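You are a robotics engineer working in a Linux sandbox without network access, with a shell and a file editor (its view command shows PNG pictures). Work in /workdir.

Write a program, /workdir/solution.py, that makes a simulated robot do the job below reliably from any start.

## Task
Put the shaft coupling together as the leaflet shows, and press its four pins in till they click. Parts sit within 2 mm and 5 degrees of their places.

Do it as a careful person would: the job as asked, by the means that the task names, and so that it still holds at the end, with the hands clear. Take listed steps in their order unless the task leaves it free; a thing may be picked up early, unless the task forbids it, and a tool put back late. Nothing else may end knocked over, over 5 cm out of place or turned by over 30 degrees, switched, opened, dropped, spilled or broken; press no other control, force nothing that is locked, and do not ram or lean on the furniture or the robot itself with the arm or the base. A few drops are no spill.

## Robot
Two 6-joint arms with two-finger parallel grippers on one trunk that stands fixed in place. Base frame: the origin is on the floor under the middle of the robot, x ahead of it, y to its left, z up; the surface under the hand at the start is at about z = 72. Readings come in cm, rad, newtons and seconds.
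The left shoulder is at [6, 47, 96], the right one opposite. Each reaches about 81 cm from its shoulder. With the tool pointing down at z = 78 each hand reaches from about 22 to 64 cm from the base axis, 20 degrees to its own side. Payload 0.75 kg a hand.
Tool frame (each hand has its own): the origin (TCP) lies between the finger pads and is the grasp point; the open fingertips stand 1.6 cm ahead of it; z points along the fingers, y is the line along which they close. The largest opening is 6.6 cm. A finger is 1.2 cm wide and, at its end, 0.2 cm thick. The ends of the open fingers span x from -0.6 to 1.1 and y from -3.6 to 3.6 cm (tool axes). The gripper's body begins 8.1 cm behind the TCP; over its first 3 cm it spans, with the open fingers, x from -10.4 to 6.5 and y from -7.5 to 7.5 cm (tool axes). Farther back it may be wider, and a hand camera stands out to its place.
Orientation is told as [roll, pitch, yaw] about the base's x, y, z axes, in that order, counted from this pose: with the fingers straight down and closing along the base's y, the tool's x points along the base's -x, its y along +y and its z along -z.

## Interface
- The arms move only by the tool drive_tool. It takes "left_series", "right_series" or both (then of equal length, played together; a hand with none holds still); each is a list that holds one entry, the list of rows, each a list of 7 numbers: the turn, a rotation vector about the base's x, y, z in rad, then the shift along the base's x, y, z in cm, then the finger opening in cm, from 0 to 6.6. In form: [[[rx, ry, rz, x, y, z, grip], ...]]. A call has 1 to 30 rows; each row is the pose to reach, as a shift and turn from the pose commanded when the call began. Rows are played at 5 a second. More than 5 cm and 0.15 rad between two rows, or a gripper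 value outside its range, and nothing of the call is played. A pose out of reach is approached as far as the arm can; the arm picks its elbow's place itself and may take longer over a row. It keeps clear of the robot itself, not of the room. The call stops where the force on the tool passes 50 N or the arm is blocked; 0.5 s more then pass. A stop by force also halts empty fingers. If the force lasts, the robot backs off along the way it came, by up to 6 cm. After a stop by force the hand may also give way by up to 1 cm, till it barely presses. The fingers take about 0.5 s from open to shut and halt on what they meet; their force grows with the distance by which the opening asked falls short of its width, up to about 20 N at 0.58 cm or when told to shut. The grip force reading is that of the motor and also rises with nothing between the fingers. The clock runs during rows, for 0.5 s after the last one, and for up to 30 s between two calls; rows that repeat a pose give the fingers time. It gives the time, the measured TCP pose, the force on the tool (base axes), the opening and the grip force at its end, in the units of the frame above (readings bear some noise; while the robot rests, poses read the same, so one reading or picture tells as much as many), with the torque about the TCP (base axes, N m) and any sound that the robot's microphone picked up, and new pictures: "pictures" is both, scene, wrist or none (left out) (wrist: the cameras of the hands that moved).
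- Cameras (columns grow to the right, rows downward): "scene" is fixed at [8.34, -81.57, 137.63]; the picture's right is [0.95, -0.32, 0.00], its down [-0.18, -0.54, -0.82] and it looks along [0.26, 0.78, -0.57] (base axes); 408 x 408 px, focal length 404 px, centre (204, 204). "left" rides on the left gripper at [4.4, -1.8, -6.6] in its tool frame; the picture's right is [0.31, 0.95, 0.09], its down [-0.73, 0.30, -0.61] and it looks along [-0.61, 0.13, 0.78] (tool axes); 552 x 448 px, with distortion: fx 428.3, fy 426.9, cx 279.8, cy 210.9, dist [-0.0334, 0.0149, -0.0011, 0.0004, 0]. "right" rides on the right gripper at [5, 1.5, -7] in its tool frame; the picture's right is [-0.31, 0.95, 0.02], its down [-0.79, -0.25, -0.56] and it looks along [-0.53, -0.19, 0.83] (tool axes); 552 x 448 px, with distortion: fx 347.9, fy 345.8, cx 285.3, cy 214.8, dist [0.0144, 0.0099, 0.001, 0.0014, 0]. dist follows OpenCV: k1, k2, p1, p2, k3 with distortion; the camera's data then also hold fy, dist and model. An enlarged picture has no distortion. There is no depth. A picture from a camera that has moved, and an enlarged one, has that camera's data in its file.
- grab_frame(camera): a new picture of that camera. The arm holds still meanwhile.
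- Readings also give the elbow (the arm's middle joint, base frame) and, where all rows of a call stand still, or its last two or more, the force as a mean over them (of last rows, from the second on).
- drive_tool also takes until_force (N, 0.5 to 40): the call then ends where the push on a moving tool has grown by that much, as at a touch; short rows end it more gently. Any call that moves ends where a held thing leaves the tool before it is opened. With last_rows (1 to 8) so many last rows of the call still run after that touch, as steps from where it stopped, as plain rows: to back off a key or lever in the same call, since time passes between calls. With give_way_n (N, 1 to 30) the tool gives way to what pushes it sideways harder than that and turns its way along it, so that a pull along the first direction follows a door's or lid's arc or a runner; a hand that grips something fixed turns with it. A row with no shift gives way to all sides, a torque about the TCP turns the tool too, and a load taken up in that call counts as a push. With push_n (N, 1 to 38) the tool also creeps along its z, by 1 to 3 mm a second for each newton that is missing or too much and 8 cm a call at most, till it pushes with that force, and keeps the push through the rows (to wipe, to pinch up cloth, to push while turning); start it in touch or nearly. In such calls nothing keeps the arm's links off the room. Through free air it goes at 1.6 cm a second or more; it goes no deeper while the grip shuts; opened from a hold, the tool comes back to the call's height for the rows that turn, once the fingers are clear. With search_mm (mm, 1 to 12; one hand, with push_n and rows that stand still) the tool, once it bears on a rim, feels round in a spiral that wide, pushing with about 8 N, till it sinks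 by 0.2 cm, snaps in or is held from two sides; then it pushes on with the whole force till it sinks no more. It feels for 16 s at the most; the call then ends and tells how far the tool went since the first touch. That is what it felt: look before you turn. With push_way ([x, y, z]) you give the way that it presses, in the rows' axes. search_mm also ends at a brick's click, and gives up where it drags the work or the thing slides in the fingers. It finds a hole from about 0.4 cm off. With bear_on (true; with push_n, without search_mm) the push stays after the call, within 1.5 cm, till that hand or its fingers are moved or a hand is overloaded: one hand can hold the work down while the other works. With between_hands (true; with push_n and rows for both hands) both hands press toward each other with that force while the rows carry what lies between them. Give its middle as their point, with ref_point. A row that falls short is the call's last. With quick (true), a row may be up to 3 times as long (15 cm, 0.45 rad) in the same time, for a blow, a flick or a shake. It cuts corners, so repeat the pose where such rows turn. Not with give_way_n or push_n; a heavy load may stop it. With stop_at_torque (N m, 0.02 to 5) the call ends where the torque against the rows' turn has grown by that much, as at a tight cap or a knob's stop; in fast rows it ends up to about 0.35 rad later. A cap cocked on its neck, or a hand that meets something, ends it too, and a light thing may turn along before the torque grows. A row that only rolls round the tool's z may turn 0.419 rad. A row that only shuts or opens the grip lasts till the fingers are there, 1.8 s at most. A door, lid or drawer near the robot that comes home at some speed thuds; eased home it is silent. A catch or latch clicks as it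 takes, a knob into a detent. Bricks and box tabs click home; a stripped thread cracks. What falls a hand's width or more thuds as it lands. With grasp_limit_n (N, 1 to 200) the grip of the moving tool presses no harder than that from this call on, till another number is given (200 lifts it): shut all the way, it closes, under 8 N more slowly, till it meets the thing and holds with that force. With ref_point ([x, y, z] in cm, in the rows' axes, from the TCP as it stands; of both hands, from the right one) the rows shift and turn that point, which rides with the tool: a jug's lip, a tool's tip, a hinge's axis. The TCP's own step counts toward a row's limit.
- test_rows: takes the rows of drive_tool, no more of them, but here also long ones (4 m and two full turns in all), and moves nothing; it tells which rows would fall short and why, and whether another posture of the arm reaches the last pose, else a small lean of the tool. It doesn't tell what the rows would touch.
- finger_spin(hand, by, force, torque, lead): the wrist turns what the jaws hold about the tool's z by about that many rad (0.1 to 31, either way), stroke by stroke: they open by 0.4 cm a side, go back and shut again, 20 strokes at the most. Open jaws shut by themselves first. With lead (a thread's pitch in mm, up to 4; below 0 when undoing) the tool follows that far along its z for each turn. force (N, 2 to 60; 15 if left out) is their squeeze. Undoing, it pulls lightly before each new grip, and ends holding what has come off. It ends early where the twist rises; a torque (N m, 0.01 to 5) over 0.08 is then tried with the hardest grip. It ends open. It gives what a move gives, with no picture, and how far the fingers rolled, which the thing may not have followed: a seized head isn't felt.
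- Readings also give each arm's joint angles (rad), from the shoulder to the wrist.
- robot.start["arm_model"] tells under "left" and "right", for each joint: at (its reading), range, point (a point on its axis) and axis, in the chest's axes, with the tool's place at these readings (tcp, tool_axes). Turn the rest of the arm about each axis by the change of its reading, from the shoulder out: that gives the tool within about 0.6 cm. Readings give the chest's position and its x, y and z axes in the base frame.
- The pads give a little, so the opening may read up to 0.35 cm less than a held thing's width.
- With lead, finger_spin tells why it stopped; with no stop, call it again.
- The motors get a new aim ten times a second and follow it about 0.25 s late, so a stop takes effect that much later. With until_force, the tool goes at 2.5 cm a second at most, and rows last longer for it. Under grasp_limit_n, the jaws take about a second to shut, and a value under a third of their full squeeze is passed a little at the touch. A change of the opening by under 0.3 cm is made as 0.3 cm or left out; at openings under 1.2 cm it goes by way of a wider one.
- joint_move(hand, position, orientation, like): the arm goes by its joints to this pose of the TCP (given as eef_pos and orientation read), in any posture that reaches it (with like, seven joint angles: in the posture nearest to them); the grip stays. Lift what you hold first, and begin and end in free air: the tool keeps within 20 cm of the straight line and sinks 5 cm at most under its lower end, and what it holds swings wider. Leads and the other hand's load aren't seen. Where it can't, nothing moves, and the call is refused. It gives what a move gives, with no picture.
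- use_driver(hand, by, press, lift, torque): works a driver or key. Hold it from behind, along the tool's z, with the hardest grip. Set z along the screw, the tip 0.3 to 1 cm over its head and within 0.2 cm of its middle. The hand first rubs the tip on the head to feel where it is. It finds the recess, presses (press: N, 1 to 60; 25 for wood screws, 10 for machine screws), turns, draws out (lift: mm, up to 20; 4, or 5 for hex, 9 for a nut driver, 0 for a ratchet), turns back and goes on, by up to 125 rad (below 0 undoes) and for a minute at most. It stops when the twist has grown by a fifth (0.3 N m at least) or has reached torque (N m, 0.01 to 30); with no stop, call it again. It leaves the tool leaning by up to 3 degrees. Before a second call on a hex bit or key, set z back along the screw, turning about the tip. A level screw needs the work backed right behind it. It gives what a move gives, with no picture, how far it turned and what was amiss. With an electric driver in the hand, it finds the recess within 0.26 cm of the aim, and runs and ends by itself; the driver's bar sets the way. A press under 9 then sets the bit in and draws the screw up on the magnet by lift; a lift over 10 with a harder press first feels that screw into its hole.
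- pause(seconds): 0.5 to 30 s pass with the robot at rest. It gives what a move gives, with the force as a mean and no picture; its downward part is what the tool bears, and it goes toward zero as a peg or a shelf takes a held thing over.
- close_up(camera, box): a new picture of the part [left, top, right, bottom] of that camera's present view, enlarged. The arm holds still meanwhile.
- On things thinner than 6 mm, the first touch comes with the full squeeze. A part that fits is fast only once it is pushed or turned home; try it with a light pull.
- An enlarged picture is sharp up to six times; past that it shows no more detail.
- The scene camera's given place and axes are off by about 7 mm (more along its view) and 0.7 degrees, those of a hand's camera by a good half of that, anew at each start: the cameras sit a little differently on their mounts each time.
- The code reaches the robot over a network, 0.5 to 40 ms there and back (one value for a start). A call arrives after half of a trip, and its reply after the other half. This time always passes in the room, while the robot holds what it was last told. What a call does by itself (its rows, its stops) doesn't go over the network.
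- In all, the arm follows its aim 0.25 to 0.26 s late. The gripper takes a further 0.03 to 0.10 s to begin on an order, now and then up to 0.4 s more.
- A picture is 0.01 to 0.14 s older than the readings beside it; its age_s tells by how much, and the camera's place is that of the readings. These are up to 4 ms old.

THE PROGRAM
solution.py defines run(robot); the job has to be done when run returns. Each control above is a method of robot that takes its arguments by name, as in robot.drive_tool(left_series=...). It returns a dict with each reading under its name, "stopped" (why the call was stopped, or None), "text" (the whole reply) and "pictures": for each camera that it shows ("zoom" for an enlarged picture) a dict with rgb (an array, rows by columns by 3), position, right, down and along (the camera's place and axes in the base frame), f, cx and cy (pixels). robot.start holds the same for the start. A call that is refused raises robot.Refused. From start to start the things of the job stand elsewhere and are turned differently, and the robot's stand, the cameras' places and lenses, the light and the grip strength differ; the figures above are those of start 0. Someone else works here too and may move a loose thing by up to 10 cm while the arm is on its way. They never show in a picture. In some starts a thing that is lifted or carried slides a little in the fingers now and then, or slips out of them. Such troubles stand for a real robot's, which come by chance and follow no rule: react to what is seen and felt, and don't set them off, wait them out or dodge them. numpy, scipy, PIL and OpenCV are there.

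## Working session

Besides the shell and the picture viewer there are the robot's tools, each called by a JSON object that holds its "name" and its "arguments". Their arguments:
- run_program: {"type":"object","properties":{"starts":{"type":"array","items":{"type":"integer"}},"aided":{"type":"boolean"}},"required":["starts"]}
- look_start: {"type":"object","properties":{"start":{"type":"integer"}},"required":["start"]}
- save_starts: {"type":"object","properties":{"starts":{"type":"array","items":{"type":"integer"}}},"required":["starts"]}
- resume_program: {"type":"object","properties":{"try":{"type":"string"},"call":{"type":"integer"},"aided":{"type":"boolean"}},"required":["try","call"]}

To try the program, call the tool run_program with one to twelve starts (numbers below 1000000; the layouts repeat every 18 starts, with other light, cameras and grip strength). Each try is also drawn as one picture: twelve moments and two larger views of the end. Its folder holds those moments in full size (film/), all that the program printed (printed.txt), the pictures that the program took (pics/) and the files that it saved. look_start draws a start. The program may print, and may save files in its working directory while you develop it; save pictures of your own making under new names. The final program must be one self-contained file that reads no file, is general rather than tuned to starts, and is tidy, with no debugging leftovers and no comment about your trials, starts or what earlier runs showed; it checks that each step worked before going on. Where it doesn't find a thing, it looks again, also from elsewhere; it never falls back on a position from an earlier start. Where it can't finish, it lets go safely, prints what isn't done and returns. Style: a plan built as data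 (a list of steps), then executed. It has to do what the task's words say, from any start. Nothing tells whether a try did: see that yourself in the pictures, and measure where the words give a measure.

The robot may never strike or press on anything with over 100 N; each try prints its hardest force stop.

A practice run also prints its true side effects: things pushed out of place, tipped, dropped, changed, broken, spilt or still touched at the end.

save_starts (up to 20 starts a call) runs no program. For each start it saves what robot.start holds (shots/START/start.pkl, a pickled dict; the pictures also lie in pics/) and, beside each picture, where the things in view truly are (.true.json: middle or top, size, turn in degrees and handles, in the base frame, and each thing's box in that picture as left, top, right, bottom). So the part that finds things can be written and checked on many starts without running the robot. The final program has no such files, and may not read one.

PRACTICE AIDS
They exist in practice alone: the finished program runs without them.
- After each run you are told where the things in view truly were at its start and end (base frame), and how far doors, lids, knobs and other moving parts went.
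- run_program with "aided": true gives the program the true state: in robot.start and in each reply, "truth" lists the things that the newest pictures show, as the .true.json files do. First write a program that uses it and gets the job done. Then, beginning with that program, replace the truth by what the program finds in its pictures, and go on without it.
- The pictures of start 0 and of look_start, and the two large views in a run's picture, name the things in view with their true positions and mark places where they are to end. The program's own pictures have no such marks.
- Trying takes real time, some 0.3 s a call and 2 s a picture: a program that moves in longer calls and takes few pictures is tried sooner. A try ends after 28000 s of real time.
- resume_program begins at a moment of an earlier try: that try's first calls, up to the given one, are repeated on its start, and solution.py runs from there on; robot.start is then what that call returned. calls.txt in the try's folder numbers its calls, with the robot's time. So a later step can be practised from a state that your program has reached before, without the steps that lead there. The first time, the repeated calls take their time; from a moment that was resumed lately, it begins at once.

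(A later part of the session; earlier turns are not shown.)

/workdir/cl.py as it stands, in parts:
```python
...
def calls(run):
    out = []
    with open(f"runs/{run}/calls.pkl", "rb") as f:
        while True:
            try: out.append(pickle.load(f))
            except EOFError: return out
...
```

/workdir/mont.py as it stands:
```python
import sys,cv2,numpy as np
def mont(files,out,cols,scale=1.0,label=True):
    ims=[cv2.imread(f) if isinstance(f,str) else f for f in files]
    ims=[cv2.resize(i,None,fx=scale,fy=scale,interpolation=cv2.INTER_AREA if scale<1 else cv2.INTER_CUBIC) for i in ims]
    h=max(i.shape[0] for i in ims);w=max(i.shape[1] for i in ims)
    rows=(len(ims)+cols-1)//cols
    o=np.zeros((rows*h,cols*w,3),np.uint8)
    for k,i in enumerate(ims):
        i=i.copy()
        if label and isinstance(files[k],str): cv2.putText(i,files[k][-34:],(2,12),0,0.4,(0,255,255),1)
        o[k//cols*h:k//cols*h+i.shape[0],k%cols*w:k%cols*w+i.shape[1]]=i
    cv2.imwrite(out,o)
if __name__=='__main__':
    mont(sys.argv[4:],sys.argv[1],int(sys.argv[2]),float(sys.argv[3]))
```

```bash
cd /workdir && cat cl.py ev.sh x6.py; ls runs | tail -8; python3 cl.py 049_start129 135 160; ./ev.sh 049_start129 "spot|by rows|settle|given|took|load" 125 160
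```

```text
import pickle, sys, numpy as np
np.set_printoptions(precision=3, suppress=True, linewidth=200)
def calls(run):
    out = []
    with open(f"runs/{run}/calls.pkl", "rb") as f:
        while True:
            try: out.append(pickle.load(f))
            except EOFError: return out
if __name__ == "__main__":
    a, b = int(sys.argv[2]), int(sys.argv[3])
    for n, name, k, r in calls(sys.argv[1]):
        if a <= n <= b:
            side = k.get("hand") or k.get("camera") or ("left" if "left_series" in k else "right")
            print(n, name, side, *[r.get(side + "_" + x) for x in ("eef_pos", "orientation", "force", "gripper_width")], r.get("stopped") or "")
            if len(sys.argv) > 4 and side + "_series" in k: print(np.array(k[side + "_series"][0]))
#!/bin/bash
# ev.sh run pattern [from] [to]
awk -v a=${3:-0} -v b=${4:-99999} '$1>=a && $1<=b' runs/$1/log.txt | grep -E "$2" | sed -E 's/; bush r3\.[3-7] z[-+]0\.[01] t[0-2]//g; s/; pin r3\.[3-7] z[-+]0\.[01] t[0-2]/;P/g; s/; hub r0\.[01] z[-+]0\.[01] t[01] y/;H/; s/T half\[([-0-9.]+), ([-0-9.]+), [0-9.]+\]/T \1,\2/; s/coupling //; s/  +/ /g; s/\[ /[/g; s/ \]/]/g' | cut -c1-160
def topple(job, shape, k):
    job.search(shape)
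    hand = job.nearest_hand(job.places[shape].p)
    pose = job.close_in(hand, shape)
    if slant(pose) > 0.2: return True
    yaw = hand.outward(pose.p) + (1.3, -1.3, 0.1, -1.5)[k]
    p0, p1 = ((-0.6, 0.5), (0.5, -0.6), (0.0, -0.85), (-0.6, 0.55))[k] if shape is BUSH else ((0, 0.25), (0, -0.3), (-0.25, 0.05), (0, -0.3))[k]
    job.take(hand, shape, yaw, p0)
    hand.slide(hand.tool.moved(UP * 2), pace=1)
    hand.slide(hand_at(hand.tool(TIP), yaw, p1), pace=1)
    hand.load = None
    hand.grip(5.0)
    job.robot.pause(seconds=2)
    return True
def adopt(job):
    for h in job.hands: h.go(h.tool)
    for spot in (vec(35, 4, 0), vec(35, -4, 0)):
        hand, view = job.look_down(spot)
    c = vec(*[t for t in job.robot.grab_frame(camera="right")["truth"] if t["name"] == "coupling hub"][0]["centre"])
    job.table, job.table_doubt, job.top = c[2] - 6.85, 1.3, HUB
    job.places[PIN] = Pose(vec(35, -28, 72.5)); job.places[HUB] = Pose(c - 2 * UP); job.places[HALF] = Pose(c - 6.85 * UP)
    for h in job.hands:
        job.close_in(h, HUB); h.level_doubt = 0.065
    return True
PLAN[:] = [Step("adopt", adopt)] + PLAN[10:]
ATTEMPTS = 4
045_start134
045_start135
045_start136
045_start139
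046_start134
047_start129
048_start129
049_start129
135 drive_tool right [39.05, -28.25, 74.71] [-0.01, 0.431, -1.049] [0.5, 0.2, -0.3] 1.94 
136 drive_tool right [39.04, -28.28, 74.72] [-0.012, 0.429, -1.052] [0.7, -1.4, 1.1] 1.14 
137 drive_tool right [39.13, -28.34, 74.84] [-0.012, 0.43, -1.054] [-1.2, -1.2, 3.4] 0.98 
138 drive_tool right [38.98, -28.34, 85.34] [-0.014, 0.429, -1.052] [-0.3, -0.7, -3.4] 0.94 
139 drive_tool right [39.03, -28.46, 85.14] [-0.049, 0.443, -0.506] [-4.6, -1.4, -1.1] 0.94 
140 drive_tool right [35.16, -5.45, 100.14] [-0.01, 0.061, 1.777] [-2.6, -4.3, -2.4] 0.94 
141 joint_move right [35.13, -5.44, 100.13] [-0.01, 0.061, 1.777] [2.2, 2.3, 0.4] 0.94 
142 close_up right None None None None 
143 drive_tool right [32.21, 8.96, 93.65] [-2.517, -1.552, -1.995] [-3.2, -4.9, 1.8] 0.91 
144 test_rows left None None None None 
145 drive_tool left [30.19, 9.65, 103.5] [-0.045, 0.101, 0.192] [-3.6, 4.8, -2.9] 6.59 
146 joint_move left [30.25, 9.64, 103.55] [-0.04, 0.105, 0.201] [-3.1, 4.5, -1.8] 6.59 
147 close_up left None None None None 
148 drive_tool left [30.36, 9.64, 103.5] [-0.04, 0.103, 0.202] [-1.3, 2.7, -1.4] 4.5 
149 drive_tool left [33.03, 9.07, 100.73] [-0.037, 0.103, 0.204] [-4.9, 4.7, -2.8] 4.5 
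150 joint_move left [33.07, 8.91, 99.38] [-0.038, 0.101, 0.202] [1.6, -0.5, 1.9] 4.5 
151 close_up left None None None None 
152 drive_tool left [33.08, 8.91, 99.03] [-0.04, 0.1, 0.195] [1.8, -1.9, 1.9] 3.2 
153 joint_move left [32.9, 9.03, 98.66] [-0.042, 0.103, 0.197] [4.4, -5.4, 0.4] 3.2 
154 drive_tool left [32.91, 9.03, 97.36] [-0.042, 0.103, 0.197] [0.1, -1.0, 2.0] 3.2 
155 drive_tool left [32.94, 9.09, 97.2] [-0.04, 0.1, 0.196] [1.8, -0.4, 1.5] 0.0 
156 drive_tool left [32.94, 9.09, 97.2] [-0.04, 0.1, 0.196] [1.2, -1.1, 2.6] 0.0 
157 drive_tool left [32.94, 9.09, 97.12] [-0.038, 0.101, 0.196] [0.8, -2.0, 1.9] 4.51 
158 drive_tool left [32.86, 9.31, 101.16] [-0.037, 0.098, 0.201] [0.8, 0.9, -2.8] 4.51 
159 drive_tool right [33.99, 1.1, 92.98] [-2.012, -1.55, -2.505] [3.7, 3.7, -3.8] 0.91 
160 drive_tool right [35.58, -5.51, 100.88] [-0.024, 0.042, 1.756] [-3.4, -8.6, 2.3] 0.91 
129 spot pin 0.69 [37.86 -26.16 74.72] off [-0.52 0.23 0.06] lean [-101.09 -63.41]
137 took pin 0.98 [2.12 0. 1.13] [-1. 0. 0.02]
142 load pin 0.64 [2.23 0. 0.83] [-1. 0. 0.09] 0.94
143 given [0.88 0.76 1.54 2.08 1.1 -2.45] [32.01 9.94 91.49] [-0. 0.01 1.]
147 spot pin 0.77 [33.07 8.62 92.93] off [1.07 -1.33 1.43] lean [5.37 5.41]
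151 spot pin 0.80 [32.93 8.75 92.72] off [-0.14 0.13 -0.21] lean [5.29 5.45]
153 by rows
156 took pin 0.00 [0.02 -0. 4.64] [0.08 0. -1.]
```

```bash
cd /workdir && cat src/a_geometry.py src/b_shapes.py src/c_vision.py src/d_chain.py
```

```text
from dataclasses import dataclass, field

import cv2
import numpy as np
from scipy import ndimage
from scipy.spatial.transform import Rotation

# ---------------------------------------------------------------- geometry

UP = np.array([0.0, 0.0, 1.0])
FINGERS_DOWN = np.diag([-1.0, 1.0, -1.0])
QUARTER = np.pi / 2
norm = np.linalg.norm


def vec(*values):
    return np.array(values, float)


def unit(v):
    return v / np.maximum(norm(v, axis=-1, keepdims=True), 1e-12)


def turn(rotvec):
    return Rotation.from_rotvec(rotvec).as_matrix()


def rotvec_of(matrix):
    return Rotation.from_matrix(matrix).as_rotvec()


def swing(a, b):
    """The shortest rotation vector that takes direction a to direction b."""
    axis = np.cross(a, b)
    return unit(axis) * np.arctan2(norm(axis), a @ b)


def wrap(angle, period=2 * np.pi):
    return (angle + period / 2) % period - period / 2


def bearing(v):
    return np.arctan2(v[1], v[0])


def heading(angle):
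    return np.stack([np.cos(angle), np.sin(angle), np.zeros_like(angle)], axis=-1)


CIRCLE = heading(np.linspace(0, 2 * np.pi, 32, endpoint=False))


@dataclass
class Pose:
    """A rigid transform; `a @ b` chains two of them, `a(points)` applies one."""
    p: np.ndarray
    R: np.ndarray = field(default_factory=lambda: np.eye(3))

    def __call__(self, points):
        return np.asarray(points) @ self.R.T + self.p

    def __matmul__(self, other):
        return Pose(self(other.p), self.R @ other.R)

    @property
    def inverse(self):
        return Pose(-self.p @ self.R, self.R.T)

    @property
    def axis(self):
        return self.R[:, 2]

    def moved(self, shift, rotvec=(0, 0, 0)):
        return Pose(self.p + shift, turn(rotvec) @ self.R)


class View:
    """A picture without distortion, and the pose of the camera that took it."""

    def __init__(self, picture, frame=None):
        axes = np.column_stack([picture["right"], picture["down"], picture["along"]])
        self.pose = Pose(np.array(picture["position"], float), Rotation.from_matrix(axes).as_matrix())
        if frame is not None:
            self.pose = frame @ self.pose
        self.focal = vec(picture["f"], picture.get("fy", picture["f"]))
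        self.centre = vec(picture["cx"], picture["cy"]) - 0.5
        self.rgb = np.ascontiguousarray(picture["rgb"], np.uint8)
        if picture.get("dist") is not None:
            lens = np.diag([*self.focal, 1.0])
            lens[:2, 2] = self.centre
            maps = cv2.initUndistortRectifyMap(lens, np.array(picture["dist"], float), None, lens,
                                               self.rgb.shape[1::-1], cv2.CV_32FC1)
            self.rgb = cv2.remap(self.rgb, *maps, cv2.INTER_CUBIC, borderMode=cv2.BORDER_REPLICATE)
        self.size = vec(*self.rgb.shape[1::-1])
        self.tone = cv2.GaussianBlur(np.log(self.rgb.astype(np.float32) + 40), (0, 0), 0.8)

    def depth(self, points):
        return self.pose.inverse(points)[..., 2]

    def project(self, points):
        local = self.pose.inverse(points)
        return local[..., :2] / np.maximum(local[..., 2:], 0.05) * self.focal + self.centre

    def ray(self, pixels):
        flat = (np.asarray(pixels) - self.centre) / self.focal
        return unit(np.concatenate([flat, np.ones_like(flat[..., :1])], axis=-1) @ self.pose.R.T)

    def at_height(self, pixels, z):
        ray = self.ray(pixels)
        return self.pose.p + ray * (z - self.pose.p[2]) / np.minimum(ray[..., 2:], -1e-3)

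    def shows(self, pixels, margin=3):
        return np.all((pixels >= margin) & (pixels <= self.size - 1 - margin), axis=-1)

    def scale(self, point):
        """Pixels per cm at a point."""
        return self.focal[0] / max(self.depth(point), 0.05)

    def cover(self, *point_sets):
        """The mask of what the convex hulls of these point sets cover."""
        mask = np.zeros(self.rgb.shape[:2], np.uint8)
        for points in point_sets:
            pixels = np.clip(self.project(points), -2e4, 2e4)
            cv2.fillConvexPoly(mask, cv2.convexHull(np.round(pixels).astype(np.int32)), 1)
        return mask > 0


def sample(image, pixels):
    """Bilinear samples of an image at a two-dimensional array of pixel positions."""
    return cv2.remap(image, pixels.astype(np.float32), None, cv2.INTER_LINEAR, borderMode=cv2.BORDER_REPLICATE)


# ---------------------------------------------------------------- shapes (cm)

HOLE_CIRCLE = 3.5
HALF_FACE = 4.6
HUB_FACE = 1.2
PIN_SHANK = 2.8
TIP = vec(0.25, 0.0, 1.6)  # midway between the fingertips, in the tool frame


def hole_offset(index):
    return HOLE_CIRCLE * heading(index * QUARTER)


def slant(pose):
    return norm(swing(pose.axis, UP))


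def lies(pose):
    return slant(pose) > 0.95


def misalignment(hub, half):
    """The angle by which the holes of one pose are turned past those of another."""
    return wrap(bearing(hub.R[:, 0]) - bearing(half.R[:, 0]), QUARTER)


class Shape:
    """A turned part on its foot, as (height, radius) profiles of its outside, its bore and its four holes.

    A large part takes a small one, its `insert`, in each hole. A small part has a hue within `redness`,
    and its top stands `proud` of the hole when it is home.
    """

    def __init__(self, name, outside, bore=(), holes=(), insert=None, redness=None, proud=0.0):
        self.name, self.insert, self.redness, self.proud = name, insert, redness, proud
        self.outside, self.bore, self.holes = (np.array(x, float).reshape(-1, 2) for x in (outside, bore, holes))
        self.height = self.outside[-1, 0]
        self.face = self.holes[-1, 0] if len(holes) else self.height
        self.radius = self.outside[:, 1].max()
        self.middle = UP * 0.6 * self.height
        self.extent = np.hypot(self.radius, 0.35 * self.height)

    def contains(self, points, skin=0.012):
        z, r = points[..., 2], np.hypot(points[..., 0], points[..., 1])
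        below, above = (np.interp(z + dz, *self.outside.T, left=0, right=0) for dz in (-skin, skin))
        inside = r < np.minimum(below, above) - skin
        if len(self.bore):
            inside &= r > np.interp(z, *self.bore.T, left=-1) + skin
        if len(self.holes):
            x, y = np.abs(points[..., 0]), np.abs(points[..., 1])
            off_hole = np.hypot(np.maximum(x, y) - HOLE_CIRCLE, np.minimum(x, y))
            inside &= off_hole > np.interp(z, *self.holes.T, left=-1) + skin
        return inside

    def edges(self, eye, spacing, with_holes):
        """Points and tangents of the edges seen from `eye`, in the part's own frame."""
        rings = [(UP * z, r) for z, r in [*self.outside, *self.bore]]
        if with_holes:
            rings += [(hole_offset(k) + UP * z, r) for k in range(4) for z, r in self.holes[1:]]
        points, tangents = [], []
        for centre, r in rings:
            angles = np.linspace(0, 2 * np.pi, int(np.clip(2 * np.pi * r / spacing, 16, 100)), endpoint=False)
            points.append(centre + r * heading(angles))
            tangents.append(heading(angles + QUARTER))
        for (z0, r), (z1, r1) in zip(self.outside, self.outside[1:]):
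            if r == r1 and norm(eye[:2]) > 1.1 * r:
                heights = np.linspace(z0, z1, max(4, int(0.5 * (z1 - z0) / spacing)))[1:-1, None]
                for side in (1, -1):
                    points.append(r * heading(bearing(eye) + side * np.arccos(r / norm(eye[:2]))) + heights * UP)
                    tangents.append(np.ones_like(heights) * UP)
        points, tangents = np.vstack(points), np.vstack(tangents)
        steps = np.r_[0.06:0.6:0.06, 0.6:2 * self.extent:0.2][:, None]
        seen = ~self.contains(points[:, None] + unit(eye - points)[:, None] * steps).any(axis=1)
        return points[seen], tangents[seen]

    def hulls(self, pose, margin=0.08):
        """Convex point sets that together enclose the part."""
        return [pose(np.vstack([(r + margin) * CIRCLE + UP * z for z in (z0 - 2 * margin, z1 + 2 * margin)]))
                for (z0, r), (z1, r1) in zip(self.outside, self.outside[1:]) if r == r1]


BUSH = Shape("bush", redness=(0.36, 1.2), proud=0.3,
             outside=[(0, 0.88), (0.12, 1.0), (1.68, 1.0), (1.8, 0.88)],
             bore=[(0, 0.65), (0.12, 0.53), (1.68, 0.53), (1.8, 0.65)])
PIN = Shape("pin", redness=(-0.3, 0.44), proud=1.2,
            outside=[(0, 0.38), (0.12, 0.5), (PIN_SHANK, 0.5), (PIN_SHANK, 0.8), (3.88, 0.8), (4.0, 0.68)])
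HALF = Shape("coupling half", insert=BUSH,
             outside=[(0, 3.4), (2.4, 3.4), (2.4, 5.07), (HALF_FACE, 5.07), (HALF_FACE, 0.9), (7.4, 0.9), (7.6, 0.7)],
             holes=[(2.8, 1.03), (4.5, 1.03), (HALF_FACE, 1.13)])
HUB = Shape("hub", insert=PIN,
            outside=[(0, 5.08), (1.1, 5.08), (HUB_FACE, 4.99), (HUB_FACE, 1.9), (3.9, 1.9), (4.0, 1.8)],
            bore=[(0, 0.93), (3.9, 0.93), (4.0, 1.03)],
            holes=[(0, 0.53), (1.08, 0.53), (HUB_FACE, 0.65)])


class SquashedBush:
    """A bush that the fingers have flattened along its y."""
    middle = BUSH.middle
    insert = None

    def __init__(self, opening):
        self.scale = vec(1, (opening + 0.06) / (2 * BUSH.radius), 1)

    def edges(self, eye, spacing, with_holes):
        points, tangents = BUSH.edges(eye / self.scale, spacing, with_holes)
        return points * self.scale, tangents * self.scale


class Fingers:
    """The two wedge-shaped fingers at an opening, in the tool frame."""
    middle = TIP
    insert = None

    def __init__(self, opening):
        self.opening = opening

    def corners(self, side, back):
        """Inner near, inner far, outer near and outer far corner, `back` cm behind the tip."""
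        near, far = 0.75 + 0.197 * back, -0.24 - 0.357 * back
        inner, outer = self.opening / 2 + 0.1 * back, self.opening / 2 + 0.153 + 0.45 * back
        return np.array([(x, side * y, TIP[2] - back) for y in (inner, outer) for x in (near, far)])

    def edges(self, eye, spacing, with_holes):
        """The outline of the tips for a camera that looks between them."""
        points, tangents = [], []
        for side in (1, -1):
            tip, root = self.corners(side, 0.0), self.corners(side, 2.2)
            for a, b, count in ((root[1], tip[1], 20), (tip[1], tip[0], 16), (tip[0], tip[2], 2), (tip[2], root[2], 20)):
                points.append(np.linspace(a, b, count + 2)[1:-1])
                tangents.append(np.tile(side * unit(b - a), (count, 1)))
        return np.vstack(points), np.vstack(tangents)

    def hulls(self, pose, margin=0.08):
        grow = margin * np.array([(1, -1, 1), (-1, -1, 1), (1, 1, 1), (-1, 1, 1)])
        return [pose(np.vstack([self.corners(side, back) + grow * (1, side, 1) for back in (0.0, 6.0)]))
                for side in (1, -1)]


# ---------------------------------------------------------------- vision

def outline(view, shape, pose, gap, with_holes=False):
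    """Visible edge points of a posed shape: in its own frame, in pixels, and their normals in the picture."""
    spacing = max(0.08, gap / view.scale(pose(shape.middle)))
    points, tangents = shape.edges(pose.inverse(view.pose.p), spacing, with_holes)
    pixels = view.project(pose(points))
    along = unit(view.project(pose(points + 0.01 * tangents)) - pixels)
    return points, pixels, np.column_stack([along[:, 1], -along[:, 0]])


def edge_peaks(view, pixels, normals, reach):
    """Offsets and strengths (0 to 1) of the clearest picture edges along each normal."""
    offsets = np.arange(-reach - 2, reach + 3)
    line = pixels[:, None] + normals[:, None] * offsets[:, None]
    along = np.column_stack([-normals[:, 1], normals[:, 0]])[:, None]
    profile = np.mean([sample(view.tone, line + k * along) for k in range(-2, 3)], axis=0)
    slope = norm(profile[:, 2:] - profile[:, :-2], axis=2) / 2
    grain = np.clip(np.percentile(slope, 35), 0.001, 0.008)
    before, here, after = slope[:, :-2], slope[:, 1:-1], slope[:, 2:]
    is_peak = (here > before) & (here >= after) & (here > 2.5 * grain)
    place = offsets[2:-2] + is_peak * 0.5 * (before - after) / np.minimum(before - 2 * here + after, -1e-9)
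    strength = is_peak * here ** 2 / (here ** 2 + (5 * grain) ** 2)
    best = np.argsort(-strength, axis=1)[:, :6]
    return np.take_along_axis(place, best, axis=1), np.take_along_axis(strength, best, axis=1)


def fit_edges(view, shape, pose, hidden, shift, tilt, with_holes=False):
    """Fit a shape's edges to the picture from a near guess; gives the pose and the share of edges found."""
    rng = np.random.default_rng(0)
    pivot = Pose(shape.middle)
    score = 0.0
    for shrink, starts in ((1.0, 40), (0.4, 20), (0.2, 1), (0.1, 1)):
        points, pixels, normals = outline(view, shape, pose, 7, with_holes)
        usable = view.shows(pixels)
        usable[usable] = ~hidden[pixels[usable, 1].astype(int), pixels[usable, 0].astype(int)]
        if usable.sum() < max(25, 0.05 * len(usable)):
            return pose, 0.0
        points, pixels, normals = points[usable], pixels[usable], normals[usable]

        def nudged(step, pose=pose):
            return (pose @ pivot).moved(step[:3], step[3:]) @ pivot.inverse

        jacobian = np.column_stack([((view.project(nudged(1e-4 * e)(points)) - pixels) * normals).sum(axis=1) / 1e-4
                                    for e in np.eye(6)])
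        prior = shrink * np.repeat([shift, tilt], 3)
        spread = np.sqrt(np.mean(jacobian ** 2 @ prior ** 2))
        place, strength = edge_peaks(view, pixels, normals, int(np.clip(2 * spread, 8, 70)))
        steps = rng.normal(size=(starts, 6)) * prior
        steps[0] = 0
        for width in np.geomspace(max(0.6 * spread, 1.5), max(0.08 * spread, 1.0), 10):
            miss = place - (steps @ jacobian.T)[..., None]
            match = strength * np.exp(-0.5 * (miss / width) ** 2)
            weight = match.max(axis=2)
            pull = weight * (match * miss).sum(axis=2) / (match.sum(axis=2) + 1e-9)
            normal = (jacobian.T * weight[:, None]) @ jacobian + np.diag((width / prior) ** 2)
            steps += 1.3 * np.linalg.solve(normal, (pull @ jacobian)[..., None])[..., 0]
        best = weight.mean(axis=1).argmax()
        pose, score = nudged(steps[best]), weight[best].mean()
    return pose, score


def edge_field(tone, hidden, blur):
    """The direction of a picture's edges as doubled-angle vectors, smeared by `blur` pixels."""
    tone = cv2.GaussianBlur(tone, (0, 0), 0.8)
    gx, gy = (cv2.Sobel(tone, cv2.CV_32F, *order, scale=1 / 8) for order in ((1, 0), (0, 1)))
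    xx, yy, xy = (gx * gx).sum(axis=2), (gy * gy).sum(axis=2), (gx * gy).sum(axis=2)
    weight = ~hidden / (xx + yy + np.clip(12 * np.median(xx + yy), 1e-4, 1e-3))
    field_ = cv2.GaussianBlur(np.dstack([(xx - yy) * weight, 2 * xy * weight]).astype(np.float32), (0, 0), blur)
    field_[[0, -1]] = field_[:, [0, -1]] = 0
    return field_


def agreement(field_, pixels, normals):
    """How well each row of edge pixels lies along the picture's edges."""
    x, y = normals[..., 0], normals[..., 1]
    return (sample(field_, pixels) * np.dstack([x * x - y * y, 2 * x * y])).sum(axis=(1, 2)) / pixels.shape[1]


def sweep(view, field_, shape, guess, across, along):
    """The best match of a shape within `across` cm beside and `along` cm along the line of sight to a guess."""
    middle = guess(shape.middle)
    sight = unit(middle - view.pose.p)
    points, _, normals = outline(view, shape, guess, 14)
    reach = across * view.scale(middle)
    ticks = np.linspace(-reach, reach, 2 * int(np.clip(reach / 2, 2, 30)) + 1)
    slides = np.stack(np.meshgrid(ticks, ticks), axis=-1).reshape(-1, 2).astype(np.float32)
    found = []
    for farther in np.linspace(-along, along, 7):
        pose = guess.moved(farther * sight)
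        scores = agreement(field_, view.project(pose(points)).astype(np.float32) + slides[:, None], normals)
        ray = view.ray(view.project(middle) + slides[scores.argmax()])
        found.append((scores.max(), pose.moved(norm(pose(shape.middle) - view.pose.p) * (ray - sight))))
    return max(found, key=lambda entry: entry[0])


def find_holes(view, hidden, shape, pose):
    """Turn a pose about its axis till each hole, or the top of an insert in it, lies on one in the picture.

    Gives the turned pose and, by hole, how far the inserts that it shows stand over the face.
    """
    field_, insert = edge_field(view.tone, hidden, 1.5), shape.insert
    centres = HOLE_CIRCLE * heading(np.radians(np.arange(360)))

    def ring_scores(z, radius):
        pixels = view.project(pose(centres[:, None] + radius * CIRCLE + UP * z))
        along = unit(np.roll(pixels, 1, axis=1) - np.roll(pixels, -1, axis=1))
        return agreement(field_, pixels, along[..., ::-1] * (1, -1))

    tops = np.arange(insert.proud - 0.2, insert.height - 0.4, 0.08)
    rims = np.vstack([insert.outside[-2:], insert.bore[-2:]]) - (insert.height, 0)
    empty = np.mean([ring_scores(z, r) for z, r in shape.holes[-2:]], axis=0)
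    upright = np.mean([[ring_scores(shape.face + top + z, r) for z, r in rims] for top in tops], axis=1)
    filled = ndimage.grey_dilation(upright, structure=-0.01 * np.arange(-3, 4)[None] ** 2, mode="wrap")
    angle = int(wrap((np.maximum(empty, filled.max(axis=0)).reshape(4, 90) ** 2).sum(axis=0).argmax(), 90))
    return pose.moved(0, pose.axis * np.radians(angle)), {
        hole: tops[filled[:, k].argmax()] for hole, k in enumerate(range(angle, angle + 360, 90))
        if filled[:, k].max() > max(empty[k], 0.3)}


def refine(view, shape, guess, hidden, shift, tilt):
    """Fit a shape from a near guess, first its body and then its holes; gives the pose and the share of edges found."""
    pose, score = fit_edges(view, shape, guess, hidden, shift, tilt)
    if shape.insert and score > 0.2:
        pose, tops = find_holes(view, hidden, shape, pose)
        rim = (shape.insert.radius + 0.15) * CIRCLE + UP * shape.face
        inserts = [pose(hole_offset(hole) + np.vstack([rim, rim + UP * top])) for hole, top in tops.items()]
        pose, score = fit_edges(view, shape, pose, hidden | view.cover(*inserts), shift / 2, 0.012, with_holes=True)
    return pose, score


def match(view, shape, guess, hidden, across, along, tilt=0.04):
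    """Search round a guess, then fit; gives the pose and the share of edges found."""
    if view.depth(guess(shape.middle)) < 3:
        return guess, 0.0
    scale = view.scale(guess(shape.middle))
    field_ = edge_field(view.tone, hidden, np.clip(across * scale / 40, 1.5, 5))
    pose = sweep(view, field_, shape, guess, across, along)[1]
    pose = sweep(view, field_, shape, pose, across / 4, along / 2)[1]
    return refine(view, shape, pose, hidden, np.clip(8 / scale, 0.12, 0.5), tilt)


def match_fallen(view, shape, middle, hidden):
    """Fit a small part that lies or leans any way round with its middle near a point."""
    field_, guesses = edge_field(view.tone, hidden, 4.0), []
    for tip in (0.5, 1.0, 1.5) if shape is BUSH else (0.5, 1.0, 1.5, 2.0):
        for way in CIRCLE[::1 if tip > 1.2 else 2]:
            R = turn(tip * way)
            guesses.append(sweep(view, field_, shape, Pose(middle - R @ shape.middle, R), 1.5, 1.0))
    guesses.sort(key=lambda entry: -entry[0])
    return max((refine(view, shape, guess, hidden, 0.25, 0.12) for _, guess in guesses[:6]), key=lambda fit: fit[1])


def warmth(tone):
    """Above zero for orange and brass, below it for blue."""
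    return tone[..., 0] - tone[..., 2]


def discs(view, hidden, z, radius):
    """The centres of the clearest level circles of a radius at a height."""
    cell = 0.15
    ticks = np.arange(-33, 33, cell)
    plane = view.at_height(view.centre, z) + np.stack(np.meshgrid(ticks, ticks, 0), axis=-1)[:, :, 0]
    pixels = view.project(plane)
    unseen = ~view.shows(pixels) | (sample(hidden.astype(np.float32), pixels) > 0)
    field_ = edge_field(sample(view.tone, pixels), unseen, 1.5)
    y, x = cell * np.mgrid[-40:41, -40:41]
    ring = np.abs(np.hypot(x, y) - radius) < cell
    score = sum(cv2.filter2D(field_[..., k], -1, ring * wave(2 * np.arctan2(y, x)) / ring.sum())
                for k, wave in enumerate((np.cos, np.sin)))
    peaks = (score == ndimage.maximum_filter(score, 41)) & (score > 0.3)
    return list(plane[peaks][np.argsort(-score[peaks])[:3]])


def warm_spots(view, hidden, z, redness):
    """The centres of the small warm patches whose hue lies in a range, taken to be at a height."""
    labels = ndimage.label((warmth(view.tone) > 0.3) & ~hidden)[0]
    spots = []
    for index, box in enumerate(ndimage.find_objects(labels), 1):
        patch = labels[box] == index
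        spot = view.at_height(np.argwhere(patch).mean(axis=0)[::-1] + (box[1].start, box[0].start), z)
        red, green, blue = view.tone[box][patch].mean(axis=0)
        if 0.6 < patch.sum() / view.scale(spot) ** 2 < 10 and redness[0] < (red - green) / (red - blue) < redness[1]:
            spots.append(spot)
    return sorted(spots, key=lambda spot: norm(view.project(spot) - view.centre))


def tone_round(view, centre, radius):
    """The usual colour on a level circle."""
    return np.median(sample(view.tone, view.project(centre + radius * CIRCLE)[None])[0], axis=0)


def candidates(view, hidden, shape, foot):
    """Where a shape may stand with its foot at about a height, the likeliest place first."""
    if shape.redness:
        top = 0.7 * shape.height
        spots = warm_spots(view, hidden, foot + top, shape.redness)
    else:
        top = shape.face
        spots = [spot for spot in discs(view, hidden, foot + top, shape.radius)
                 if (warmth(tone_round(view, spot, 2.2)) < -0.26) == (shape is HALF)]
    return [spot - UP * top for spot in spots]


def tray_outline(view, hidden, spot):
    """The corners of what the picture shows of the tray under a spot."""
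    tray, table = tone_round(view, spot, 2.5), np.median(view.tone[~hidden], axis=0)
    alike = (norm(view.tone - tray, axis=2) < 0.5 * norm(table - tray)) & ~hidden
    labels = ndimage.label(ndimage.binary_opening(alike, iterations=2))[0]
    votes = np.bincount(labels[view.cover(spot + 3 * CIRCLE)], minlength=2)
    pixels = np.vstack([np.argwhere(labels == votes[1:].argmax() + 1)[:, ::-1], view.project(spot + 2 * CIRCLE)])
    return view.at_height(cv2.convexHull(pixels.astype(np.float32))[:, 0], spot[2])


def filled_holes(view, hidden, shape, pose):
    """The holes over which a ring, at one of the heights that an insert's top may have, is of an insert's colour."""
    plain = max(warmth(tone_round(view, pose(UP * shape.face), 4.8)), 0)
    heights = shape.face + shape.insert.proud + np.arange(0, 1.7, 0.1)
    rings = (shape.insert.radius - 0.25) * CIRCLE + UP * heights[:, None, None]

    def warm_share(hole):
        pixels = view.project(pose(hole_offset(hole) + rings))
        seen = view.shows(pixels) & (sample(hidden.astype(np.float32), pixels) == 0)
        warm = seen & (warmth(sample(view.tone, pixels)) > plain + 0.12)
        return np.max(warm.mean(axis=1) / np.maximum(seen.mean(axis=1), 0.4))

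    log("warm", [warm_share(hole) for hole in range(4)])  # DEBUG
    return [hole for hole in range(4) if warm_share(hole) > 0.5]


# ---------------------------------------------------------------- arms

def twist(start, end):
    """Shift and rotation vector that take one pose to another."""
    return np.r_[end.p - start.p, rotvec_of(end.R @ start.R.T)]


def steps(start, move, count):
    """The poses after each of so many equal parts of a twist."""
    return [start.moved(share * move[:3], share * move[3:]) for share in np.linspace(0, 1, count + 1)[1:]]


class Chain:
    """The kinematics of one arm."""

    def __init__(self, model, chest):
        self.used = norm(model["axis"], axis=1) > 0.5
        self.home = np.array(model["at"])[self.used]
        self.limits = np.array(model["range"])[self.used]
        self.points = np.array(model["point"])[self.used] + chest
        self.axes = unit(np.array(model["axis"])[self.used])
        self.tool = Pose(model["tcp"] + chest, Rotation.from_matrix(np.transpose(model["tool_axes"])).as_matrix())
        self.shoulder, elbow, wrist = self.points[[1, 2, 4]]
        self.upper_arm, self.forearm = norm(elbow - self.shoulder), norm(wrist - elbow)
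        self.hand_length = norm(self.tool.p - wrist)

    def forward(self, q):
        """The tool's pose and its Jacobian."""
        frame, axes, points = Pose(np.zeros(3)), [], []
        for axis, point, rotation in zip(self.axes, self.points, turn(self.axes * (q - self.home)[:, None])):
            axes.append(frame.R @ axis)
            points.append(frame(point))
            frame = frame @ Pose(point - rotation @ point, rotation)
        tool = frame @ self.tool
        return tool, np.hstack([np.cross(axes, tool.p - points), axes]).T

    def solve(self, goal, q):
        """The joint angles near q that bring the tool as close to the goal as the arm allows."""
        for _ in range(25):
            tool, jacobian = self.forward(q)
            for _ in range(2):
                step = np.linalg.solve(jacobian.T @ jacobian + 1e-3 * np.eye(6), jacobian.T @ twist(tool, goal))
                jacobian[:, np.where(step < 0, q <= self.limits[:, 0], q >= self.limits[:, 1])] = 0
            q = np.clip(q + step / max(1.0, np.abs(step).max() / 0.25), *self.limits.T)
            if np.abs(step).max() < 1e-5:
                break
        return q

    def span(self, tool):
        """From the shoulder to the wrist."""
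        return tool.p - self.hand_length * tool.axis - self.shoulder

    def spare_reach(self, tool):
        return self.upper_arm + self.forearm - norm(self.span(tool))

    def forearm_slope(self, span):
        at_wrist = (span @ span + self.forearm ** 2 - self.upper_arm ** 2) / (2 * norm(span) * self.forearm)
        return np.arcsin(unit(span)[2]) - np.arccos(np.clip(at_wrist, -1, 1))

    def within_reach(self, tool):
        return tool.moved(unit(self.span(tool)) * min(self.spare_reach(tool) - 0.2, 0))
```

```bash
cd /workdir && cat debug.py ov.py; ls runs/049_start129 | head -20; ls runs/049_start129/pics | head -50; python3 - <<'E'
from cl import calls
import numpy as np
for n,name,k,r in calls("049_start129"):
    if n in (143,147,151,154,155,156,158):
        t=[x for x in (r.get("truth") or []) if "pin" in x["name"] and x["centre"][2]>80]
        print(n,name,[(x["name"],x["centre"]) for x in t])
E
```

```text
np.set_printoptions(precision=2, suppress=True, linewidth=250)
_LOG = open("log.txt", "w"); _N = [0, 0.0]; _TRUTH = {}
def _fmt(x):
    if isinstance(x, (float, np.floating)): return f"{x:.2f}"
    if isinstance(x, list): return "[" + " ".join(_fmt(y) for y in x) + "]"
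    return str(x)
def log(*a, pic=None, trays=None):
    print(_N[0], *[_fmt(x) for x in a], file=_LOG, flush=True)
    import pickle
    if pic:
        v, sh, p = pic
        with open("fits.pkl", "ab") as f: pickle.dump((_N[0], a[0], sh.name, v.pose.p, v.pose.R, v.focal, v.centre, p.p, p.R, _HANDS[0].tool.p, _HANDS[0].tool.R, _HANDS[0].width), f)
    if trays:
        pickle.dump((trays[0], {k.name: v.p for k, v in trays[1].items()}), open("trays.pkl", "wb"))
def true_state(st):
    T = st.get("truth")
    if not T: return ""
    H = [t for t in T if t["name"] == "coupling half"]
    if not H: return "T?"
    c = vec(*H[0]["centre"]); out = [f"T half{H[0]['centre']}/{H[0]['yaw']:.0f}/{H[0]['tilt']}"]
    for t in T:
        if t["name"] in ("rubber bush", "coupling pin", "coupling hub") and norm(vec(*t["centre"])[:2] - c[:2]) < 7:
            d = vec(*t["centre"]) - c
            out.append(f"{t['name'][-4:].strip()} r{norm(d[:2]):.1f} z{d[2] - {'ush': .2, 'pin': 1.5, 'hub': 3.1}[t['name'][-3:]]:+.1f} t{t['tilt']}" + (f" y{(t['yaw'] - H[0]['yaw'] + 45) % 90 - 45:.0f}" if "hub" in t["name"] else ""))
    return "; ".join(out)
_HANDS = [None]
_view = Hand.view
def _view2(self, *a, **k):
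    _HANDS[0] = self
    return _view(self, *a, **k)
Hand.view = _view2
class _Counted:
    def __init__(self, robot): self._r = robot
    def __getattr__(self, name):
        x = getattr(self._r, name)
        if name in ("start", "Refused"): return x
        def call(**k):
            r = x(**k); _N[0] += 1
            import pickle
            with open("calls.pkl", "ab") as f: pickle.dump((_N[0], name, k, {a: b for a, b in r.items() if a != "pictures"}), f)
            return r
        return call
_run = run
def run(robot):
    import time; t = time.time()
    _run(_Counted(robot)); print(true_state(_HANDS[0].state)); print("calls", _N[0], "real", round(time.time() - t), "cpu", round(time.process_time()))
"""ov.py RUN cols scale call... : overlays of fits"""
import sys
from t11 import *
from mont import mont
SH={s.name:s for s in (HALF,HUB,BUSH,PIN)}
def overlay(run,rec):
    v=load_view(run,rec); im=v.rgb[...,::-1].copy()
    for sh,pose,col in ((SH[rec[2]],Pose(rec[7],rec[8]),(0,255,0)),(Fingers(rec[11]),Pose(rec[9],rec[10]),(0,0,255))):
        _,px,_=outline(v,sh,pose,9)
        for x,y in px[v.shows(px)]: cv2.circle(im,(int(round(x)),int(round(y))),1,col,-1)
    cv2.putText(im,f"{rec[0]} {rec[1]} {rec[2]}",(2,14),0,0.5,(0,255,255),1)
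    return im
if __name__=='__main__':
    run=sys.argv[1]; calls=list(map(int,sys.argv[4:]))
    mont([overlay(run,r) for r in fits(run) if r[0] in calls],'v/ov.png',int(sys.argv[2]),float(sys.argv[3]))
calls.pkl
calls.txt
film
film.png
fits.pkl
log.txt
pics
printed.txt
solution.py
1000_zoom.json
1000_zoom.png
1001_zoom.json
1001_zoom.png
1002_zoom.json
1002_zoom.png
1003_zoom.json
1003_zoom.png
1005_zoom.json
1005_zoom.png
1012_zoom.json
1012_zoom.png
1018_right.json
1018_right.png
1019_zoom.json
1019_zoom.png
1020_zoom.json
1020_zoom.png
1021_zoom.json
1021_zoom.png
1022_zoom.json
1022_zoom.png
1025_right.json
1025_right.png
1026_zoom.json
1026_zoom.png
1027_zoom.json
1027_zoom.png
1028_zoom.json
1028_zoom.png
1029_zoom.json
1029_zoom.png
1032_right.json
1032_right.png
1033_zoom.json
1033_zoom.png
1034_zoom.json
1034_zoom.png
1035_zoom.json
1035_zoom.png
1036_zoom.json
1036_zoom.png
1039_right.json
1039_right.png
1040_zoom.json
1040_zoom.png
1041_zoom.json
1041_zoom.png
1042_zoom.json
1042_zoom.png
143 drive_tool [('coupling pin', [33.1, 9.8, 93.5])]
147 close_up [('coupling pin', [33.1, 9.8, 93.6])]
151 close_up [('coupling pin', [33.1, 9.8, 93.6])]
154 drive_tool [('coupling pin', [33.1, 9.8, 93.6])]
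155 drive_tool [('coupling pin', [33.2, 9.8, 93.3])]
156 drive_tool [('coupling pin', [33.2, 9.8, 93.3])]
158 drive_tool [('coupling pin', [33.2, 9.8, 93.3])]
```

```bash
cd /workdir && cat t11.py | head -30; ls runs/049_start129/pics | sort -n | grep png | head -70 | tr '\n' ' '; sed -n 1,3p runs/049_start129/calls.txt; grep -n "close_up" runs/049_start129/calls.txt | tail -5
```

```text
import pickle, sys, json, glob, os
import numpy as np
exec(open('base.py').read())
np.set_printoptions(precision=2, suppress=True, linewidth=200)
from PIL import Image
def fits(run):
    out=[]
    with open(f'runs/{run}/fits.pkl','rb') as f:
        while True:
            try: out.append(pickle.load(f))
            except EOFError: return out
_idx={}
def pic_of(run, call):
    if run not in _idx:
        calls=[int(l.split()[0]) for l in open(f'runs/{run}/calls.txt') if 'close_up' in l or 'grab_frame' in l]
        files=sorted((f for f in glob.glob(f'runs/{run}/pics/*.png') if '/000_' not in f), key=lambda f:int(os.path.basename(f).split('_')[0]))
        assert len(calls)==len(files),(len(calls),len(files))
        _idx[run]=dict(zip(calls,files))
    return _idx[run][call]
def load_view(run, rec):
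    f=pic_of(run,rec[0]); d=json.load(open(f[:-4]+'.json')); d['rgb']=np.array(Image.open(f).convert('RGB'))
    v=View(d); v.pose=Pose(rec[3],rec[4]); v.name=f
    return v
class Scaled:
    def __init__(s, shape, k): s.s=shape; s.k=np.array(k); s.middle=shape.middle; s.holes=()
    def edges(s, eye, spacing, with_holes=True):
        p,t=s.s.edges(eye/s.k, spacing, with_holes); return p*s.k, t*s.k
if __name__=='__main__':
  for run in sys.argv[1:]:
    for rec in fits(run):
936_left.png 937_right.png 944_left.png 950_right.png 951_right.png 957_zoom.png 963_zoom.png 967_zoom.png 971_right.png 972_zoom.png 973_zoom.png 974_zoom.png 975_zoom.png 978_right.png 979_zoom.png 980_zoom.png 981_zoom.png 982_zoom.png 985_right.png 986_zoom.png 987_zoom.png 989_zoom.png 990_zoom.png 993_right.png 994_zoom.png 995_zoom.png 998_right.png 999_zoom.png 1000_zoom.png 1001_zoom.png 1002_zoom.png 1003_zoom.png 1005_zoom.png 1012_zoom.png 1018_right.png 1019_zoom.png 1020_zoom.png 1021_zoom.png 1022_zoom.png 1025_right.png 1026_zoom.png 1027_zoom.png 1028_zoom.png 1029_zoom.png 1032_right.png 1033_zoom.png 1034_zoom.png 1035_zoom.png 1036_zoom.png 1039_right.png 1040_zoom.png 1041_zoom.png 1042_zoom.png 1043_zoom.png 1046_right.png 1047_zoom.png 1048_zoom.png 1049_zoom.png 1050_zoom.png 1051_zoom.png 1053_zoom.png 1058_zoom.png 1066_zoom.png 1079_zoom.png 1084_zoom.png 1088_zoom.png 1119_zoom.png 1126_right.png 1127_zoom.png 1128_zoom.png 1 0.0 s grab_frame
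2 0.1 s grab_frame
3 2.8 s drive_tool
1757:1757 1950.2 s close_up
1758:1758 1950.3 s close_up
1759:1759 1950.4 s close_up
1760:1760 1953.4 s close_up
1761:1761 1956.4 s close_up
```

```bash
cd /workdir && python3 - <<'E'
import re
s=open('t11.py').read()
s=s.replace("""        assert len(calls)==len(files),(len(calls),len(files))
""","""        if len(calls)!=len(files):
            from cl import calls as _c
            calls=[n for n,name,k,r in _c(run) if name in ('close_up','grab_frame')]
        assert len(calls)==len(files),(len(calls),len(files))
""")
open('t11.py','w').write(s)
E
./ev.sh 049_start129 "given|took" | head -20;  python3 ov.py 049_start129 3 0.8 142 147 151
```

```text
137 took pin 0.98 [2.12 0. 1.13] [-1. 0. 0.02]
143 given [0.88 0.76 1.54 2.08 1.1 -2.45] [32.01 9.94 91.49] [-0. 0.01 1.]
156 took pin 0.00 [0.02 -0. 4.64] [0.08 0. -1.]
239 took pin 0.99 [2.21 0. 1.18] [-1. -0. 0.02]
245 given [0.88 0.78 1.54 2.1 1.12 -2.48] [31.98 10.1 91.55] [-0.01 0.01 1.]
258 took pin 0.00 [0.08 -0. 4.59] [0.08 -0. -1.]
341 took pin 0.91 [2.07 0. 1.1] [-1. 0. 0.07]
347 given [0.88 0.79 1.53 2.13 1.15 -2.5] [32.07 10.1 91.54] [-0.01 0. 1.]
360 took pin 1.47 [-0.04 -0. 4.59] [0.08 0. -1.]
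485 took pin 0.88 [1.82 0. 1.46] [-0.99 -0. -0.12]
490 given [0.89 0.71 1.54 1.94 0.96 -2.35] [31.92 10.22 91.75] [-0.01 0. 1.]
504 took pin 0.00 [-0.02 -0. 4.67] [0.09 0. -1.]
```

View /workdir/v/ov.png

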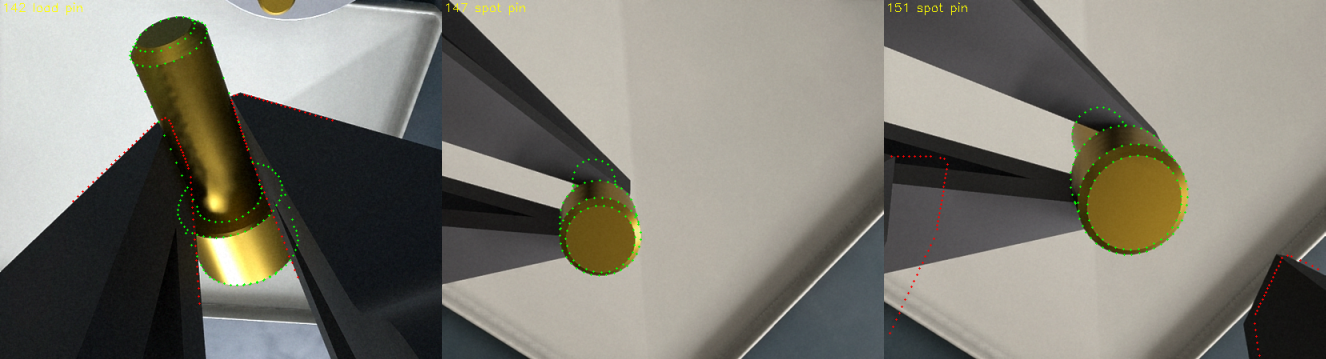

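```bash
cd /workdir && python3 - <<'E'
from cl import calls
import numpy as np
for n,name,k,r in calls("049_start129"):
    if (152<=n<=157 or 254<=n<=258 or 356<=n<=361 or 500<=n<=504) and 'left_eef_pos' in r:
        t=[x for x in (r.get("truth") or []) if "pin" in x["name"] and x["centre"][2]>80]
        print(n,name[:5],r['left_eef_pos'],r['left_gripper_width'],r['right_eef_pos'],r['right_force'],[(x["centre"],x["tilt"]) for x in t], r['text'][:100].replace("\n"," ") if n in (154,155) else "")
E
./ev.sh 049_start129 "spot pin|by rows|settle" 246 258;./ev.sh 049_start129 "spot pin|by rows|settle|load" 348 375; ./ev.sh 049_start129 "spot pin|by rows|settle" 490 504; ./ev.sh 049_start129 lens
```

```text
152 drive [33.08, 8.91, 99.03] 3.2 [32.21, 8.97, 93.66] [-2.0, -2.8, 1.6] [([33.1, 9.8, 93.6], 4)] 
153 joint [32.9, 9.03, 98.66] 3.2 [32.21, 8.97, 93.66] [-2.1, -3.2, 1.7] [([33.1, 9.8, 93.6], 4)] 
154 drive [32.91, 9.03, 97.36] 3.2 [32.21, 8.97, 93.66] [-2.4, -3.9, 1.9] [([33.1, 9.8, 93.6], 4)] time: 1114.4 left_eef_pos: [32.91, 9.03, 97.36] left_orientation: [-0.042, 0.103, 0.197] left_force:
155 drive [32.94, 9.09, 97.2] 0.0 [32.23, 8.96, 93.38] [-2.7, -3.0, 1.7] [([33.2, 9.8, 93.3], 4)] time: 1117.3 left_eef_pos: [32.94, 9.09, 97.2] left_orientation: [-0.04, 0.1, 0.196] left_force: [1.
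156 drive [32.94, 9.09, 97.2] 0.0 [32.23, 8.96, 93.38] [-2.1, -3.1, 1.3] [([33.2, 9.8, 93.3], 4)] 
157 drive [32.94, 9.09, 97.12] 4.51 [32.23, 8.96, 93.38] [-2.3, -2.2, 0.2] [([33.2, 9.8, 93.3], 4)] 
254 drive [32.97, 9.17, 99.12] 3.2 [32.19, 9.1, 93.68] [-3.0, -4.0, 1.7] [([33.1, 10.0, 93.5], 5)] 
255 joint [32.88, 9.29, 98.59] 3.2 [32.19, 9.1, 93.68] [-2.9, -3.6, 2.9] [([33.1, 10.0, 93.5], 5)] 
256 drive [32.92, 9.24, 97.21] 3.2 [32.19, 9.1, 93.68] [-3.1, -4.2, 1.9] [([33.1, 10.0, 93.5], 5)] 
257 drive [32.8, 9.33, 97.04] 0.0 [32.19, 9.08, 93.26] [-1.9, -3.7, 0.3] [([33.1, 10.0, 93.1], 5)] 
258 drive [32.8, 9.33, 97.04] 0.0 [32.19, 9.08, 93.26] [-3.3, -4.5, -0.8] [([33.1, 10.0, 93.1], 5)] 
356 drive [32.92, 9.04, 99.12] 3.2 [32.21, 9.16, 93.66] [-3.2, -3.8, 1.0] [([33.2, 10.0, 93.6], 4)] 
357 joint [32.84, 9.25, 98.72] 3.2 [32.21, 9.16, 93.66] [-3.0, -3.1, 2.3] [([33.2, 10.0, 93.6], 4)] 
358 drive [32.86, 9.29, 97.32] 3.2 [32.21, 9.16, 93.66] [-3.3, -4.0, 1.1] [([33.2, 10.0, 93.6], 4)] 
359 drive [33.08, 9.67, 97.17] 1.54 [32.57, 9.01, 93.63] [-2.8, -5.5, 1.7] [([33.5, 9.8, 93.6], 4)] 
360 drive [33.08, 9.68, 97.17] 1.47 [32.57, 9.01, 93.63] [-2.5, -5.2, 1.1] [([33.5, 9.8, 93.6], 4)] 
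361 drive [33.1, 9.66, 97.16] 1.47 [32.25, 9.16, 93.64] [-2.1, -3.2, 1.7] [([33.5, 9.8, 93.6], 4)] 
500 joint [32.79, 9.37, 99.04] 3.17 [32.1, 9.28, 93.66] [-2.9, -3.7, 1.3] [([33.0, 10.1, 93.9], 4)] 
501 drive [32.87, 9.3, 97.85] 3.17 [32.1, 9.28, 93.66] [-3.7, -3.8, 1.8] [([33.0, 10.1, 93.9], 4)] 
502 joint [32.77, 9.32, 97.68] 3.17 [32.1, 9.28, 93.66] [-2.4, -4.9, 1.2] [([33.0, 10.1, 93.9], 4)] 
503 drive [32.65, 9.49, 97.74] 0.0 [32.15, 9.26, 93.55] [-2.9, -3.4, 0.5] [([33.0, 10.1, 93.8], 3)] 
504 drive [32.65, 9.49, 97.74] 0.0 [32.15, 9.26, 93.55] [-1.6, -3.3, 1.2] [([33.0, 10.1, 93.8], 3)] 
249 spot pin 0.81 [33.05 8.72 92.95] off [1.05 -1.38 1.4] lean [6.25 5.8]
253 spot pin 0.82 [32.92 8.89 92.62] off [-0.13 0.17 -0.33] lean [6.12 5.92]
255 by rows
351 spot pin 0.79 [33.09 8.73 92.94] off [1.06 -1.4 1.39] lean [5.31 5.71]
355 spot pin 0.80 [32.97 8.92 92.73] off [-0.11 0.19 -0.21] lean [5.39 5.8]
357 by rows
375 load pin 0.72 [0.02 -0.89 4.28] [0.08 0.12 -0.99] 1.47
494 spot pin 0.81 [33.03 8.86 93.29] off [1.12 -1.36 1.53] lean [4.41 6.26]
498 spot pin 0.84 [32.83 9.06 93.01] off [-0.2 0.2 -0.27] lean [4.33 6.1]
500 by rows
9 lens left 0.64 [0.5 0.27 0.43]
15 lens right 0.82 [0. -0.14 -0.02]
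36 lens right 0.83 [0. -0.01 0.]
43 lens right 0.95 [0. 0. -0.01]
624 lens left 0.78 [0.27 -0.36 -1.02]
627 lens left 0.95 [0. 0. -0.02]
```

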